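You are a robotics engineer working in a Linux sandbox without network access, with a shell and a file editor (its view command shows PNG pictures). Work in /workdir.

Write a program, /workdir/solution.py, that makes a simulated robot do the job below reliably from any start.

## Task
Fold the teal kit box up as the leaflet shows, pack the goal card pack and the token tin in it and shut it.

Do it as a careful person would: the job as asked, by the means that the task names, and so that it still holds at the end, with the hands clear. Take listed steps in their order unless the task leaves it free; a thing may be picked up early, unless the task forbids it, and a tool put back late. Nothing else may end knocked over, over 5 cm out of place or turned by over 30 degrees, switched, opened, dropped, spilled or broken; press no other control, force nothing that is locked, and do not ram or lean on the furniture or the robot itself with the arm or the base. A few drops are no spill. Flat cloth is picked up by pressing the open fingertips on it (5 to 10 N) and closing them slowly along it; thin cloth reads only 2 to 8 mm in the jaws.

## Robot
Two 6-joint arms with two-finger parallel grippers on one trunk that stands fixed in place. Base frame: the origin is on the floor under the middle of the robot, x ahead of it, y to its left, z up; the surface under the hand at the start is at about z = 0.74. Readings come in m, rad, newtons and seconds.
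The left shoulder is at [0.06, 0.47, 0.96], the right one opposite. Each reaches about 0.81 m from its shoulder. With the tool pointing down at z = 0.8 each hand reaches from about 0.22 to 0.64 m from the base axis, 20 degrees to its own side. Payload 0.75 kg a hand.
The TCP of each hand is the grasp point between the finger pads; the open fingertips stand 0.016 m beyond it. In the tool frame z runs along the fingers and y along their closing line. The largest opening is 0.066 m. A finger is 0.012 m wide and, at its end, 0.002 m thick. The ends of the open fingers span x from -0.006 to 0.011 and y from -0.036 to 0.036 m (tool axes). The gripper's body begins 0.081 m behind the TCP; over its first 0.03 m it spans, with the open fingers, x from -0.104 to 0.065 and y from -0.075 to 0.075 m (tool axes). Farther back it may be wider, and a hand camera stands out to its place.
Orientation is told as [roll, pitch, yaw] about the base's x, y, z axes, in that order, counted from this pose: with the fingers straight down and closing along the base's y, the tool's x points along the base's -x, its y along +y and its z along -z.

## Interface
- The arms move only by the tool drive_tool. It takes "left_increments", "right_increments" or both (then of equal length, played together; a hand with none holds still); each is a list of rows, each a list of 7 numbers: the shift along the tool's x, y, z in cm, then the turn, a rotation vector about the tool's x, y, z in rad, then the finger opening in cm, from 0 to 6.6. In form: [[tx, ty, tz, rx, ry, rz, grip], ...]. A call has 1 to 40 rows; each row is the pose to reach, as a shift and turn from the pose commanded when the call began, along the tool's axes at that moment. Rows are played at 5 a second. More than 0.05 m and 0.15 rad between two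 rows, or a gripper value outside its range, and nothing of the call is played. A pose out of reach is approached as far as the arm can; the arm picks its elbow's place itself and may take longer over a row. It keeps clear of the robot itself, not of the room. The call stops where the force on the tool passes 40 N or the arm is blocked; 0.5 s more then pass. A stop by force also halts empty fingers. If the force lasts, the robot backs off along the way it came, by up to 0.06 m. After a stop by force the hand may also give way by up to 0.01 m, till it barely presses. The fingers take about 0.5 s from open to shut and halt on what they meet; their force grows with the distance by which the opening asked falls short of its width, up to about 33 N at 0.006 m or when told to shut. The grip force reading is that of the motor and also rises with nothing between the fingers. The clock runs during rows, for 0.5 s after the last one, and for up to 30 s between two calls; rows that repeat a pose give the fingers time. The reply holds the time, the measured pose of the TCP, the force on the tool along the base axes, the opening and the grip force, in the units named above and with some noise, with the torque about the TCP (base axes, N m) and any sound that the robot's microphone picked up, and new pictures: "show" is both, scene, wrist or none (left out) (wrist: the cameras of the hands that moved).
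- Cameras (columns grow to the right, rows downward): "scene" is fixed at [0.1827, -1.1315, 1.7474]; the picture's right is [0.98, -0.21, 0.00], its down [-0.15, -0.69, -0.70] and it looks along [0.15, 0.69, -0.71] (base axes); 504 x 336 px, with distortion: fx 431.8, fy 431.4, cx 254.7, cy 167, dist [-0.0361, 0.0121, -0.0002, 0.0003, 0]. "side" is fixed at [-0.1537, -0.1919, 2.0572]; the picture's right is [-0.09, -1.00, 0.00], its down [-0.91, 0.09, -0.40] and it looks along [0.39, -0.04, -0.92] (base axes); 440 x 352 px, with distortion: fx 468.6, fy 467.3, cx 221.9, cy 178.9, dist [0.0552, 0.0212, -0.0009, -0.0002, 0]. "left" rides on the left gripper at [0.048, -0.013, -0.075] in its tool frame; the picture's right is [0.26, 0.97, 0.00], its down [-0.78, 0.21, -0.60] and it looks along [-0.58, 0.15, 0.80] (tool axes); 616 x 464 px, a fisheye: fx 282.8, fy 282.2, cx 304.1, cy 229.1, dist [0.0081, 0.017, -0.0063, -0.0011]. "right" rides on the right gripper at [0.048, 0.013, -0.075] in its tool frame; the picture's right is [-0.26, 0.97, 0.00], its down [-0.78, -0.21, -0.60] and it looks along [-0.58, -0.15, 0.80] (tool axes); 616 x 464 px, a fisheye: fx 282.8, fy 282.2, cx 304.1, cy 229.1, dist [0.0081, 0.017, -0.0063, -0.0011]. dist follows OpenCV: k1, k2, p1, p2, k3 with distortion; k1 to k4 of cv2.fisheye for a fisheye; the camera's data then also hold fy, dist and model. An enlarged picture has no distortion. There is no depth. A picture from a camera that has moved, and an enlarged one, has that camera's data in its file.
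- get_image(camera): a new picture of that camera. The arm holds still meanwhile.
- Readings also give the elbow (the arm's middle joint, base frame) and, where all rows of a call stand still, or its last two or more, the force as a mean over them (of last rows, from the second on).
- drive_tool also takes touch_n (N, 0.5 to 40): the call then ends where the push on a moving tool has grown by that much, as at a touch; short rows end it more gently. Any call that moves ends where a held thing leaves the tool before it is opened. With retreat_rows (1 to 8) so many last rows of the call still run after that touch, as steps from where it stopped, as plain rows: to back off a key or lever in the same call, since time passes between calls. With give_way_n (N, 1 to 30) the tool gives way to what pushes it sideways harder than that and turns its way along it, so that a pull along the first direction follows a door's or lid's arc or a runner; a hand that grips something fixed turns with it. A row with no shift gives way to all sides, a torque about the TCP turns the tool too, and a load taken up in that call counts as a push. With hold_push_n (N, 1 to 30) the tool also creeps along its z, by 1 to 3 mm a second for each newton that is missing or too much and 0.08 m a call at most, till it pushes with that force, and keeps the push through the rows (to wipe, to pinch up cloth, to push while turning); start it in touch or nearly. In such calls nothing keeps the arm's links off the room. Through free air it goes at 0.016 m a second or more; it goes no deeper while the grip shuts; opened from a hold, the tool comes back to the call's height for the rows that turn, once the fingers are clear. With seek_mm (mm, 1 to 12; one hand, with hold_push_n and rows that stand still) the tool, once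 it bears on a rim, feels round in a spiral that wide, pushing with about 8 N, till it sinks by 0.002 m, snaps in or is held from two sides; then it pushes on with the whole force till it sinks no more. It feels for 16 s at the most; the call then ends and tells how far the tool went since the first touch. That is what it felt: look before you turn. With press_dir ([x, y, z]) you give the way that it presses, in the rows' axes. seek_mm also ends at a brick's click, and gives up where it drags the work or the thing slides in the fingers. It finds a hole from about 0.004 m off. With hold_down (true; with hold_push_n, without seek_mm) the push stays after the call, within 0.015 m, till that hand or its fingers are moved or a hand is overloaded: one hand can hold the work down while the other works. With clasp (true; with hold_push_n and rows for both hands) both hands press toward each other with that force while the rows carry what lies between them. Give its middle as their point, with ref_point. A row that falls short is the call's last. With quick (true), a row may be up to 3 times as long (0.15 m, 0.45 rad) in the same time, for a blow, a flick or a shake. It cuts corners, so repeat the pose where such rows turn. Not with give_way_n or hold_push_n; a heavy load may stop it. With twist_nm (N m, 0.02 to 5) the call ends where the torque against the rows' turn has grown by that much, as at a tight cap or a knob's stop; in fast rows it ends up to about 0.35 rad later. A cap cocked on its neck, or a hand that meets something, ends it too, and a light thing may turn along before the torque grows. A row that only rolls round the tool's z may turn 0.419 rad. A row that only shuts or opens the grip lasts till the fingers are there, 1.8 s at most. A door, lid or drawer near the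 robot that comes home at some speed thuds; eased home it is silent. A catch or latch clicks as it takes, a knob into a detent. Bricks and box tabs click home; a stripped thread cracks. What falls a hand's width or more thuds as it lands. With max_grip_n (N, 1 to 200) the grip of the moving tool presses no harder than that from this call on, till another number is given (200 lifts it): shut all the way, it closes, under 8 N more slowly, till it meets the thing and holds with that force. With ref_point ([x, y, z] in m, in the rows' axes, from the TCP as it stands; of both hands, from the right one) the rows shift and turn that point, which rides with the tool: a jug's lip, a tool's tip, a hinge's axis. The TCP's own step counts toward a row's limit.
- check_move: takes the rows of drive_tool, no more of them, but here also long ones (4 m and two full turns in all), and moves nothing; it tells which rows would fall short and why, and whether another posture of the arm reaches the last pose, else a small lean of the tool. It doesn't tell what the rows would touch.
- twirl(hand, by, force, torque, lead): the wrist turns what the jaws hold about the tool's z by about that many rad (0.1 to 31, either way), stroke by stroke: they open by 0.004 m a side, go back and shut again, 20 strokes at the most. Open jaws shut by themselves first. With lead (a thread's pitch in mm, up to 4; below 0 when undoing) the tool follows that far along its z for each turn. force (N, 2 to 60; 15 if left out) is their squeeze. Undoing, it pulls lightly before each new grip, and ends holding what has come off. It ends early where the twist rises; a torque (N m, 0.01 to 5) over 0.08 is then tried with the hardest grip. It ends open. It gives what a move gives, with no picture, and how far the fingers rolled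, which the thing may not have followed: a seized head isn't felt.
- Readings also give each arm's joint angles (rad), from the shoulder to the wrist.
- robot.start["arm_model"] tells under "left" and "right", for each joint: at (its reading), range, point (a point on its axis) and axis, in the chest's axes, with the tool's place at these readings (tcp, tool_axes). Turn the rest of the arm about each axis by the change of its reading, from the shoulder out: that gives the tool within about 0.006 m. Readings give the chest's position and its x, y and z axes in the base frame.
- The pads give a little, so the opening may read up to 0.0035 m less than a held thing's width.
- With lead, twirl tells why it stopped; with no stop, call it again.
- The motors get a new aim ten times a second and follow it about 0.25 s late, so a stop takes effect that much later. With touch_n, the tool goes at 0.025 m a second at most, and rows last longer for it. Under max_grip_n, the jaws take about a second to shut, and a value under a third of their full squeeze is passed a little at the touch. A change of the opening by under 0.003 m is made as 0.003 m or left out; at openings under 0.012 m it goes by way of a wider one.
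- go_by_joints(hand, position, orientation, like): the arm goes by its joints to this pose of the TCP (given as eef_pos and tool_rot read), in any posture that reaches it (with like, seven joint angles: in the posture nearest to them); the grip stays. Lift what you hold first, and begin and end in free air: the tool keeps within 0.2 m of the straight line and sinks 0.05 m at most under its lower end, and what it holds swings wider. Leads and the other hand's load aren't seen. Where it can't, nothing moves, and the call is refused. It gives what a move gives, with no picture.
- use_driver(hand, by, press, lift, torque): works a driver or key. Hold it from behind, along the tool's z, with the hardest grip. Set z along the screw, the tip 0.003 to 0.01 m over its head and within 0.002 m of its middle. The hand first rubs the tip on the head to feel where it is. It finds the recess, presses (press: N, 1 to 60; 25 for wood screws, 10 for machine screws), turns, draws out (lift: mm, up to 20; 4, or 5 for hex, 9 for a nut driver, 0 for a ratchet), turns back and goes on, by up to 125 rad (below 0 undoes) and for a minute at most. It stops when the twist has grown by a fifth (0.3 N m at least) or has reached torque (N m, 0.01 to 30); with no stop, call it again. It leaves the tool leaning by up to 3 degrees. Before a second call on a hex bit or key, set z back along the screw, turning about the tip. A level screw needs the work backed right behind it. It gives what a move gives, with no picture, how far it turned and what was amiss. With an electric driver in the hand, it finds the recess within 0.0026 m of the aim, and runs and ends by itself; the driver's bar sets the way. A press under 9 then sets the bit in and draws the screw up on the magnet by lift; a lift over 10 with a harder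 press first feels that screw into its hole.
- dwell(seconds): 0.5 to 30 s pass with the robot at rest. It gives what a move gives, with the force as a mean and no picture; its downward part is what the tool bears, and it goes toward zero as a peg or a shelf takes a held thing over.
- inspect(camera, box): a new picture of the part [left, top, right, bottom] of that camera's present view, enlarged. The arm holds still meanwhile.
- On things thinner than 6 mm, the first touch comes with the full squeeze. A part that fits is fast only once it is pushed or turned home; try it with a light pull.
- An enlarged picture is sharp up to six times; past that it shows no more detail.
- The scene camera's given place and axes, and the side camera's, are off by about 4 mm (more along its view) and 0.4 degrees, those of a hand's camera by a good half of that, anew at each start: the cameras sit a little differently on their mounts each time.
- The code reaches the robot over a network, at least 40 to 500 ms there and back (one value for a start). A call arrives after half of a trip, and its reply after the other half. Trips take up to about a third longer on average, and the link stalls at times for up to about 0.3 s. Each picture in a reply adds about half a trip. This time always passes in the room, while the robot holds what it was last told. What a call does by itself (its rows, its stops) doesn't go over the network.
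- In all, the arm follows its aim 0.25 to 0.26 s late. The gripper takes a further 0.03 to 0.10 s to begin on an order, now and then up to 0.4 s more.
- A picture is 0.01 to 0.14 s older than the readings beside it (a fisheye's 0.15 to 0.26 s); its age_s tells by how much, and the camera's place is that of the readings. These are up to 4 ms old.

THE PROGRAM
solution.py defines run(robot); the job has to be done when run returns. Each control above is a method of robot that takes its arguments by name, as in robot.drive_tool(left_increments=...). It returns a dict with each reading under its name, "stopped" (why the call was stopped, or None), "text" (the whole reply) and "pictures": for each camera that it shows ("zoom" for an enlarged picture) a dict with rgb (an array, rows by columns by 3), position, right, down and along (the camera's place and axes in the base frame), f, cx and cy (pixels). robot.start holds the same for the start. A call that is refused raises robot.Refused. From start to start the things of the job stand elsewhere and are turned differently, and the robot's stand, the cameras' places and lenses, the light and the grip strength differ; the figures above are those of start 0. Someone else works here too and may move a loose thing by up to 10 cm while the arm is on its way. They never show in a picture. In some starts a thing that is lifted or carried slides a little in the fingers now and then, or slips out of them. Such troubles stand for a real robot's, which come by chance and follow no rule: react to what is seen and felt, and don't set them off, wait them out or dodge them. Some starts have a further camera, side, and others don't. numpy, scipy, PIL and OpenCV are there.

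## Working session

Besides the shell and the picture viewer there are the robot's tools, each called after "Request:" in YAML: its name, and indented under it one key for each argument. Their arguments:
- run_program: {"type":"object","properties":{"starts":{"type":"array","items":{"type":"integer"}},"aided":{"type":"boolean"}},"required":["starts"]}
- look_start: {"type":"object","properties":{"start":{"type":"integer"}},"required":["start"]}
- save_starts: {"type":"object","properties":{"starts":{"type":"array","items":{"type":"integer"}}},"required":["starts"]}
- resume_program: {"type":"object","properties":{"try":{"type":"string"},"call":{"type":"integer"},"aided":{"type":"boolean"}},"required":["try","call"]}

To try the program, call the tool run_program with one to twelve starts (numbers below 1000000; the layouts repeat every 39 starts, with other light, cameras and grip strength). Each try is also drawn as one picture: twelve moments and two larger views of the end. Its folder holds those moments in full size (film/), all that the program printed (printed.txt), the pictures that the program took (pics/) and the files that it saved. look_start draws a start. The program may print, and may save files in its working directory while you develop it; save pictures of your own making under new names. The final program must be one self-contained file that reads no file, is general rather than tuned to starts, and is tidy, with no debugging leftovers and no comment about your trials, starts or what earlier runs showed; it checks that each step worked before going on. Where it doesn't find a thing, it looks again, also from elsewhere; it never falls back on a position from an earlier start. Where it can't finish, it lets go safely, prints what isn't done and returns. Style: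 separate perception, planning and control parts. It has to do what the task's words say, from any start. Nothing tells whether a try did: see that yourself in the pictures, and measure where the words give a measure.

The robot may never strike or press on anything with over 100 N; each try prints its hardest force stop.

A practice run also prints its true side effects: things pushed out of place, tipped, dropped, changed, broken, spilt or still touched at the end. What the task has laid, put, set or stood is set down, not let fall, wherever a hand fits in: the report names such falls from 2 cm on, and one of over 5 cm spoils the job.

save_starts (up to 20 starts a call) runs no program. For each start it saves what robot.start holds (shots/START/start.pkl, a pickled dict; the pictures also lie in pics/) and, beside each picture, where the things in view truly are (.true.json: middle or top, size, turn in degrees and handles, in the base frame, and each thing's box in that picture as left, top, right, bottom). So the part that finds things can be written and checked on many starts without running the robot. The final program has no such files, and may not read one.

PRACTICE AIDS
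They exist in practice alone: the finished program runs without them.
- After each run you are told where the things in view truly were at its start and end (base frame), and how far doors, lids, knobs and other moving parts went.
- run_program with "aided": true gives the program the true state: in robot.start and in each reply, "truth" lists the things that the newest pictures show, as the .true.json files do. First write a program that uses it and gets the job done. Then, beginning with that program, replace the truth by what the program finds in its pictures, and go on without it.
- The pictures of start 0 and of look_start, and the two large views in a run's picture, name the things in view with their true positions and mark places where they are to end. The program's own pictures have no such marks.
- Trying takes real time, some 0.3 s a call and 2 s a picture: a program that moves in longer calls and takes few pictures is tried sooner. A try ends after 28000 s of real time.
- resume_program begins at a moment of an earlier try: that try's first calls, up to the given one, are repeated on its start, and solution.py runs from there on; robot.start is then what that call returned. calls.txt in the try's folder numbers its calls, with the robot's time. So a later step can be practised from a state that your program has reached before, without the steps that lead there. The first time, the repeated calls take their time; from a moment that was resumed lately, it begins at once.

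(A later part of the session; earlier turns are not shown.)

```bash
cd /workdir; cat dev/base.py dev/arm0.py dev/arm2.py dev/model.py
```

```text
import numpy as np, cv2, json, pickle
from scipy.spatial.transform import Rotation as Rot
R0=np.diag([-1.,1,-1])
def rot_of(rpy): return Rot.from_euler('xyz',rpy).as_matrix()@R0
def rpy_of(R): return Rot.from_matrix(R@R0).as_euler('xyz')
def rv(v): return Rot.from_rotvec(v).as_matrix()
def logr(R): return Rot.from_matrix(R).as_rotvec()
def Rz(a): return rv([0,0,a])
def Rx(a): return rv([a,0,0])
def Ry(a): return rv([0,a,0])
D=np.pi/180
def load_pic(path):
    j=json.load(open(path[:-4]+'.json'))
    p={k:(np.array(v) if isinstance(v,list) else v) for k,v in j.items()}
    p['rgb']=cv2.imread(path)[...,::-1].copy(); return p
def camR(p): return np.array([p['right'],p['down'],p['along']]).T
def proj_cam(p,X):
    X=np.asarray(X,float); x,y,z=X[...,0],X[...,1],X[...,2]
    m=p.get('model'); fx=p['f']; fy=p.get('fy',fx)
    if m=='fisheye':
        r=np.hypot(x,y)+1e-12; t=np.arctan2(r,z); k=p['dist']; t2=t*t
        d=t*(1+t2*(k[0]+t2*(k[1]+t2*(k[2]+t2*k[3]))))/r
        a,b=x*d,y*d
    else:
        a,b=x/z,y/z
        if m=='radial':
            k=p['dist']; r2=a*a+b*b; g=1+r2*(k[0]+r2*(k[1]+r2*k[4]))
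            a,b=a*g+2*k[2]*a*b+k[3]*(r2+2*a*a), b*g+k[2]*(r2+2*b*b)+2*k[3]*a*b
    return np.stack([fx*a+p['cx'],fy*b+p['cy']],-1)
def proj(p,X): return proj_cam(p,(np.asarray(X)-p['position'])@camR(p))
def ray_cam(p,uv):
    uv=np.asarray(uv,float); fx=p['f']; fy=p.get('fy',fx); m=p.get('model')
    a=(uv[...,0]-p['cx'])/fx; b=(uv[...,1]-p['cy'])/fy
    if m=='fisheye':
        d=np.hypot(a,b)+1e-12; t=d.copy(); k=p['dist']
        for _ in range(8):
            t2=t*t; t=d/(1+t2*(k[0]+t2*(k[1]+t2*(k[2]+t2*k[3]))))
        return np.stack([a/d*np.sin(t),b/d*np.sin(t),np.cos(t)],-1)
    x,y=a.copy(),b.copy()
    if m=='radial':
        k=p['dist']
        for _ in range(8):
            r2=x*x+y*y; g=1+r2*(k[0]+r2*(k[1]+r2*k[4]))
            x,y=(a-2*k[2]*x*y-k[3]*(r2+2*x*x))/g,(b-k[2]*(r2+2*y*y)-2*k[3]*x*y)/g
    v=np.stack([x,y,np.ones_like(x)],-1); return v/np.linalg.norm(v,axis=-1,keepdims=True)
def ray(p,uv): return ray_cam(p,uv)@camR(p).T
def on_plane(p,uv,z):
    d=ray(p,uv); return p['position']+d*((z-p['position'][2])/d[...,2])[...,None]
from base import *
JI=[0,1,3,4,5,6]
class Kin:
    def __init__(s,m,chest):
        s.at=np.array(m['at'])[JI]; s.pt=np.array(m['point'])[JI]+chest; s.ax=np.array(m['axis'])[JI]
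        s.ax/=np.linalg.norm(s.ax,axis=1,keepdims=True)
        s.rng=np.array(m['range'])[JI]; s.tcp=np.array(m['tcp'])+chest
        U,_,V=np.linalg.svd(np.array(m['tool_axes']).T); s.R=U@V
    def fk(s,q,jac=False):
        R=np.eye(3); t=np.zeros(3); A=[];P=[]
        for i in range(6):
            a=s.ax[i]; A.append(R@a); P.append(R@s.pt[i]+t)
            K=np.array([[0,-a[2],a[1]],[a[2],0,-a[0]],[-a[1],a[0],0]]); d=q[i]-s.at[i]
            Q=np.eye(3)+np.sin(d)*K+(1-np.cos(d))*K@K
            t=t+R@(s.pt[i]-Q@s.pt[i]); R=R@Q
        p=R@s.tcp+t; Rt=R@s.R
        if not jac: return p,Rt
        A=np.array(A);P=np.array(P)
        return p,Rt,np.vstack([np.cross(A,p-P).T,A.T]),P
    def ik(s,p,R,q):
        q=np.array(q,float)
        for _ in range(40):
            a,B,J,_=s.fk(q,True); e=np.r_[p-a,logr(R@B.T)]
            if np.abs(e).max()<1e-6: break
            d=np.linalg.solve(J.T@J+1e-6*np.eye(6),J.T@e); q+=d*min(1,0.5/np.abs(d).max())
        return q
class Bot:
    def __init__(s,robot):
        s.r=robot; st=robot.start; s.log=[]
        s.kin={h:Kin(st['arm_model'][h],np.array([0,0,0.96])) for h in('left','right')}
        s.cmd={}; s.grip={h:0.066 for h in s.kin}; s.last=st
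    def q(s,h): return np.array(s.last[h+'_joint angles'])[JI]
    def pose(s,h): return np.array(s.last[h+'_eef_pos']),rot_of(s.last[h+'_tool_rot'])
    def rec(s,r,tag):
        s.last=r; s.log.append(dict(tag=tag,cmd={h:(c[0].copy(),c[1].copy()) for h,c in s.cmd.items()},r={k:v for k,v in r.items() if k!='pictures'}))
    def joints(s,h,p,R):
        r=s.r.go_by_joints(hand=h,position=list(map(float,p)),orientation=rpy_of(R).tolist()); s.cmd[h]=(np.array(p,float),R); s.rec(r,'j'); return r
    def rows(s,paths,**kw):
        a={}
        for h,path in paths.items():
            p0,Rc=s.cmd[h]
            a[h+'_increments']=[[*map(float,Rc.T@(p-p0)*100),*map(float,logr(Rc.T@R)),float(g*100)] for p,R,g in path]
        r=s.r.drive_tool(**a,**kw)
        for h,path in paths.items(): s.cmd[h]=(np.array(path[-1][0]),path[-1][1]); s.grip[h]=path[-1][2]
        s.rec(r,'d'); return r
    def line(s,h,p,R,g=None,v=0.02,w=0.08,n=None):
        p0,Rc=s.cmd[h]; d=logr(Rc.T@R); g=s.grip[h] if g is None else g
        n=n or int(max(1,np.ceil(max(np.linalg.norm(p-p0)/v,np.linalg.norm(d)/w))))
        return [(p0+(p-p0)*(i/n),Rc@rv(d*i/n),g) for i in range(1,n+1)]
    def save(s): pickle.dump((s.r.start['arm_model'],s.log),open('log.pkl','wb'))
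from arm0 import *
import os,copy,time,sys,model
DRY=os.getcwd()=='/tmp/dry'
np.set_printoptions(precision=1,suppress=True,linewidth=170)
CAL0={'left':np.array([0.35,0.07,-0.07,-0.97,0.07,-0.41])*D,'right':np.array([-0.99,0.82,-1.04,1.05,2.01,0.67])*D}
KP=np.array([43,265,227,10.4,37,10.4])*1.3
L,Rt='left','right'
def att(head,lean=0,side=0):
    return Rz(head*D)@Rx(side*D)@Ry(-lean*D)@R0
class W:
    """waypoint: tool point pt (mm, tool) at place (mm, box), attitude R (box), grip mm, force F (N, box), v mm/row, w rad/row"""
    def __init__(s,at=None,R=None,pt=None,g=None,F=None,v=20,w=0.08,n=1): s.at,s.R,s.pt,s.g,s.F,s.v,s.w,s.n=at,R,pt,g,F,v,w,n
class Exp(Bot):
    def __init__(s,robot,cal=CAL0):
        super().__init__(robot); s.cal=cal; s.sg={h:np.zeros(6) for h in s.kin}; s.qd={}; s.des={}; s.T={}; s.ref={}
        s.lpt={h:np.array([3.,0,16]) for h in s.kin}; s.load={h:np.zeros(3) for h in s.kin}; s.states={}; s.t0=time.time()
        s.truth(robot.start); s.resumed=None
        if os.path.exists('/workdir/dev/state.pkl') and robot.start['t']>1:
            st=pickle.load(open('/workdir/dev/state.pkl','rb')); k=min(st,key=lambda t:abs(t-robot.start['t'])); print('resume',k,robot.start['t']); s.__dict__.update(copy.deepcopy(st[k])); s.states={t:v for t,v in st.items() if t<=k}
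        else: s.setbox()
    def rec(s,r,tag): super().rec(r,tag); s.truth(r)
    def mark(s,name=''):
        s.resumed=name
        s.states[s.last['t']]=copy.deepcopy({k:getattr(s,k) for k in('cmd','grip','sg','qd','des','ref','T','c','Rb','load','lpt','resumed')}); pickle.dump(s.states,open('state.pkl','wb')); print('mark',name,s.last['t'],'wall %.0f'%(time.time()-s.t0))
    def truth(s,r):
        for t in r.get('truth',[]): s.T[t['name'].replace('teal kit box ','')]=t
    def setbox(s):
        b=s.T['teal kit box']; s.c=np.array([*b['centre'][:2],0.74]); yaw=b['yaw']*D
        s.Rb=Rz(yaw)
    def ang(s,*names):
        b=s.T['teal kit box']; now={t['name'].replace('teal kit box ','') for t in s.last.get('truth',[])}
        d=s.Rb.T@(np.array(b['centre'])-s.c)*1000
        return ' '.join('%s=%s%s'%(''.join(w[0] for w in n.split()),s.T.get(n,{}).get('now'),'' if n in now else '?') for n in names)+' box %d %d %d y%d t%d'%(*d.round(),b['yaw'],b['tilt'])
    def err(s,h,q,F,pt):
        p,R,J,P=s.kin[h].fk(q,True); hand=p-R[:,2]*0.12
        M=np.array([np.cross(hand-P[j],[0,0,-1])@J[3:,j] for j in range(6)])
        sag=np.array([0,0.04,0.032,0.12,0.15,0])*M
        fr=np.array([0.0017,0.002+0.028*abs(M[1]),0.0075,0.003,0.003,0.003])
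        return sag-fr*s.sg[h]-J.T@np.r_[F,np.cross(R@pt/1000,F)]/KP
    def true(s,h): return s.kin[h].fk(s.q(h)+s.cal[h])
    def tip(s,h,pt=None):
        p,R=s.true(h); return s.Rb.T@(p+R@np.array(s.lpt[h] if pt is None else pt)/1000-s.c)*1000
    def aim(s,h,pt=None):
        p,R=s.des[h]; return s.Rb.T@(p+R@np.array(s.lpt[h] if pt is None else pt)/1000-s.c)*1000
    def init(s,h,p,R,like=None):
        s.joints(h,p,R); s.qd[h]=s.kin[h].ik(p,R,s.q(h)); s.des[h]=s.kin[h].fk(s.qd[h]+s.cal[h]); s.ref[h]=s.qd[h].copy(); s.load[h]=np.zeros(3)
    def plan(s,h,ways):
        out=[]; p0,Rc=s.des[h]; g=s.grip[h]; F0=s.load[h]; pt=s.lpt[h]
        for k in ways:
            pt=pt if k.pt is None else np.array(k.pt,float); a=p0+Rc@pt/1000
            R=Rc if k.R is None else s.Rb@k.R; b=a if k.at is None else s.c+s.Rb@np.array(k.at,float)/1000
            F=F0 if k.F is None else s.Rb@np.array(k.F,float); g=g if k.g is None else k.g/1000; d=logr(Rc.T@R)
            n=int(max(k.n,np.ceil(max(np.linalg.norm(b-a)*1000/k.v,np.linalg.norm(d)/k.w,np.linalg.norm((F-F0)*[1,1,.5])/3.5)-1e-6)))
            k.used=n
            for i in range(1,n+1):
                t=i/n; Ri=Rc@rv(d*t); out.append((a+(b-a)*t-Ri@pt/1000,Ri,g,F0+(F-F0)*t,pt))
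            p0,Rc,F0=out[-1][0],R,F
        return out
    def move(s,**kw):
        ways={h:kw.pop(h) for h in list(kw) if h in s.kin}; paths={h:s.plan(h,w) for h,w in ways.items()}
        if len(ways)==2 and len(ways[L])==len(ways[Rt]):
            for a,b in zip(ways[L],ways[Rt]): a.n=b.n=max(a.used,b.used)
            paths={h:s.plan(h,w) for h,w in ways.items()}
        n=max(map(len,paths.values())); C={}; sing=None
        if DRY: s.check(paths,n)
        else: s.save()
        for h,path in paths.items():
            path=path+[path[-1]]*(n-len(path)); K=s.kin[h]; C[h]=[]; q=s.qd[h]
            for p,R,g,F,pt in path:
                q=K.ik(p,R,q+s.cal[h])-s.cal[h]
                assert np.linalg.norm(K.fk(q+s.cal[h])[0]-p)<1e-3 and q[2]>0.1 and (q>K.rng[:,0]+.03).all() and (q<K.rng[:,1]-.03).all(),('reach',h,p*1000,q/D)
                m=np.abs(q-s.ref[h])>0.002; s.sg[h]=np.where(m,np.sign(q-s.ref[h]),s.sg[h]); s.ref[h]=np.where(m,q,s.ref[h])
                C[h].append((*K.fk(q-s.err(h,q,F,pt)),g))
                if DRY and abs(q[4])<12*D: sing=round(q[4]/D)
            s.qd[h]=q; s.des[h]=path[-1][:2]; s.load[h]=F; s.lpt[h]=pt
        if sing is not None: print('   CLEAR singular',s.last['t'],sing)
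        for i in range(0,n,40):
            r=s.rows({h:c[i:i+40] for h,c in C.items()},**(kw if i+40>=n else {}))
            ex=[l for l in r['text'].split('\n') if (':' not in l[:45] or l.startswith('stopped') or 'heard' in l) and 'allow a turn' not in l and l]
            if r['stopped'] or ex: print('!!',r['t'],str(r['stopped'])[:70],str(ex)[:150])
            if r['stopped']: raise SystemExit
        return r
    def check(s,paths,n):
        m={}
        for i in sorted(set(range(0,n,2))|{n-1}):
            X={}
            for h in s.des:
                p,R,g=(paths[h][min(i,len(paths[h])-1)][:3] if h in paths else (*s.des[h],s.grip[h])); X[h]={k:P@R.T+p*1000 for k,P in model.hand(g*1000).items()}
            A={h:np.vstack(list(x.values())) for h,x in X.items()}; d={'hands':model.cKDTree(A[L]).query(A[Rt][::2],distance_upper_bound=40)[0].min()}
            for h in paths:
                P=A[h]; d[h[0]+'-plate']=np.hypot(np.maximum(P[:,0]-170,0),np.maximum(np.abs(P[:,2]-811.5)-21.5,0)).min(); d[h[0]+'-table']=X[h]['body'][:,2].min()-740
                T=model.frames(getattr(s,'angles',{})); Y=(X[h]['body']-s.c*1000)@s.Rb
                for k in T: d[h[0]+'-'+k]=model.pdist(Y,T,k)
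            for k,v in d.items(): m[k]=min(m.get(k,99),v)
            if d['hands']<12 and d['hands']==m['hands']:
                dd,ii=model.cKDTree(A[L]).query(A[Rt][::2]); j=dd.argmin(); loc=lambda h,x: ((x-(paths[h][min(i,len(paths[h])-1)][0] if h in paths else s.des[h][0])*1000)@(paths[h][min(i,len(paths[h])-1)][1] if h in paths else s.des[h][1])).round()
                where='row %d/%d left %s right %s'%(i,n,loc(L,A[L][ii[j]]),loc(Rt,A[Rt][::2][j]))
        bad={k:round(v) for k,v in m.items() if v<12}
        new=bad!=getattr(s,'bad',None); s.bad=bad
        if bad and new: print('   CLEAR %.1f'%s.last['t'],bad,where if 'hands' in bad else '')
    def missing(s,h):
        p,R,J,_=s.kin[h].fk(s.qd[h],True); Jp=J[:3]+np.cross(J[3:].T,R@s.lpt[h]/1000).T
        if DRY: return np.zeros(3)
        return s.Rb.T@np.linalg.solve((Jp/KP)@Jp.T+np.eye(3)*3e-4,s.Rb@(s.aim(h)-s.tip(h))/1000)
    def go(s,h,*ways,**kw): return s.move(**{h:list(ways)},**kw)
    def look(s,r): s.truth(r); s.last=dict(s.last,truth=r.get('truth',[])); return r
    def zoom(s,cam,uvw,half):
        p=load_pic('/workdir/shots/0/pics/000_%s.png'%cam)
        c=proj(p,s.c+s.Rb@np.array(uvw)/1000); return s.look(s.r.inspect(camera=cam,box=[int(c[0]-half*1.3),int(c[1]-half),int(c[0]+half*1.3),int(c[1]+half)]))
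    def pic(s,cam): return s.look(s.r.get_image(camera=cam))
    def st(s,tag,hs,*names):
        print(tag,*['%s %s e%s F%s'%(h[0],s.tip(h),s.tip(h)-s.aim(h),np.round(-s.Rb.T@s.last[h+'_force']).astype(int)) for h in hs],s.ang(*names))
from base import *
from scipy.spatial import cKDTree
HT=1.35
def _mir(P): return [(-u,v) for u,v in P[::-1]]
def _sym(P): return P+_mir(P)
# name: parent, hinge point (u,v), outward direction, outline (mm, flat, counter-clockwise)
PAN={'floor':(None,None,None,_sym([(84,-71.6),(84,71.6)])),
 'front wall':('floor',(0,-71.6),(0,-1),_sym([(84,-114.7),(84,-71.6)])),
 'wall top':('front wall',(0,-114.7),(0,-1),_sym([(81.5,-121.4),(81.5,-114.7)])),
 'inner wall':('wall top',(0,-121.4),(0,-1),_sym([(78.5,-162),(81.5,-121.4)])),
 'back wall':('floor',(0,71.6),(0,1),_sym([(84,71.6),(84,114.7)])),
 'lid':('back wall',(0,114.7),(0,1),_sym([(79.7,114.7),(79.7,247.6)])),
 'lid flap':('lid',(0,247.6),(0,1),_sym([(74.5,247.6),(63,282)]))}
for n,s in(('right',1),('left',-1)):
    f=(lambda P:P) if s>0 else _mir
    PAN[n+' side']=('floor',(84*s,0),(s,0),f([(84,-68.2),(127.2,-68.2),(127.2,68.2),(84,68.2)]))
    PAN[n+' front ear']=(n+' side',(0,-68.2),(0,-1),f([(86.8,-123.5),(115,-123.5),(125,-107),(125,-68.2),(86.8,-68.2)]))
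    PAN[n+' back ear']=(n+' side',(0,68.2),(0,1),f([(86.8,68.2),(125,68.2),(125,100),(115,117.5),(86.8,117.5)]))
    PAN[n+' lid wing']=('lid',(79.6*s,0),(s,0),f([(79.6,120.5),(88,123),(98,131),(108,144),(114.5,158),(114.5,227),(79.6,240.5)]))
def frames(ang):
    Q=Rx(-ang.get('rock',0)*D); p=np.array([0,114.7,0]); T={'floor':(Q,p-Q@p)}
    for n,(par,hp,o,_) in PAN.items():
        if par:
            R,t=T[par]; Q=rv(np.array([o[1],-o[0],0.])*ang.get(n,0)*D); p=np.array([*hp,HT]); T[n]=(R@Q,t+R@(p-Q@p))
    return T
def _hull(A,B,n=3.):
    A,B=np.array(A,float),np.array(B,float); out=[]
    for t in np.linspace(0,1,int(np.linalg.norm(A.mean(0)-B.mean(0))/n)+2):
        P=A+(B-A)*t
        for i in range(4):
            a,b=P[i],P[(i+1)%4]; k=int(np.linalg.norm(a-b)/n)+1; out+=[a+(b-a)*j/k for j in range(k)]
    return np.array(out)
def _q(x0,x1,y0,y1,z): return [(x0,y0,z),(x1,y0,z),(x1,y1,z),(x0,y1,z)]
FING=np.vstack([_hull(_q(-3,9,0,2,16),_q(-26,30,6,25,-48)),_hull(_q(-26,30,6,25,-48),_q(-19,19,7,25,-74),5)])
BODY=np.vstack([_hull(_q(-15,21,-75,75,-74),_q(-15,21,-75,75,-98),6),_hull(_q(43,65,-24,24,-70),_q(20,65,-24,24,-92),6),_hull(_q(-40,13,-25,25,-86),_q(-40,13,-25,25,-133),8),_hull(_q(-110,-95,-25,25,-97),_q(-110,-40,-25,25,-137),8),_hull(_q(-33,33,-33,33,-133),_q(-33,33,-33,33,-220),10)])
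def hand(w): return {'f+':FING+[0,w/2,0],'f-':FING*[1,-1,1]-[0,w/2,0],'body':BODY}
def pdist(X,T,n):
    R,t=T[n]; Y=(X-t)@R; P=np.array(PAN[n][3],float); E=np.roll(P,-1,0)-P; N=np.c_[E[:,1],-E[:,0]]/np.linalg.norm(E,axis=1)[:,None]
    d=(Y[:,:2]@N.T-(P*N).sum(1)).max(1); z=np.abs(Y[:,2]-HT)-HT
    return np.where((d<0)&(z<0),np.maximum(d,z),np.hypot(np.maximum(d,0),np.maximum(z,0))).min()
def draw(ang,hands,view,size=420,scale=0.9,ctr=(0,40,50)):
    """orthographic sketch; view=(azimuth, elevation); hands: list of (p mm, R, w) in the box frame"""
    a,e=view[0]*D,view[1]*D; d=np.array([np.cos(a)*np.cos(e),np.sin(a)*np.cos(e),np.sin(e)]); r=np.array([-np.sin(a),np.cos(a),0]); up=np.cross(d,r)
    px=lambda X: np.round(np.c_[(X-ctr)@r,-(X-ctr)@up]*scale+size/2).astype(np.int32)
    im=np.full((size,size,3),255,np.uint8); T=frames(ang)
    for n,(R,t) in T.items():
        P=np.c_[PAN[n][3],np.full(len(PAN[n][3]),HT)]@R.T+t; cv2.polylines(im,[px(P)],True,(130,130,0),1,cv2.LINE_AA)
    for (p,R,w),c in zip(hands,((0,0,200),(200,0,0))):
        q=px(np.vstack(list(hand(w).values()))@R.T+p); ok=((q>=0)&(q<size)).all(1); im[q[ok,1],q[ok,0]]=c
    return im
```

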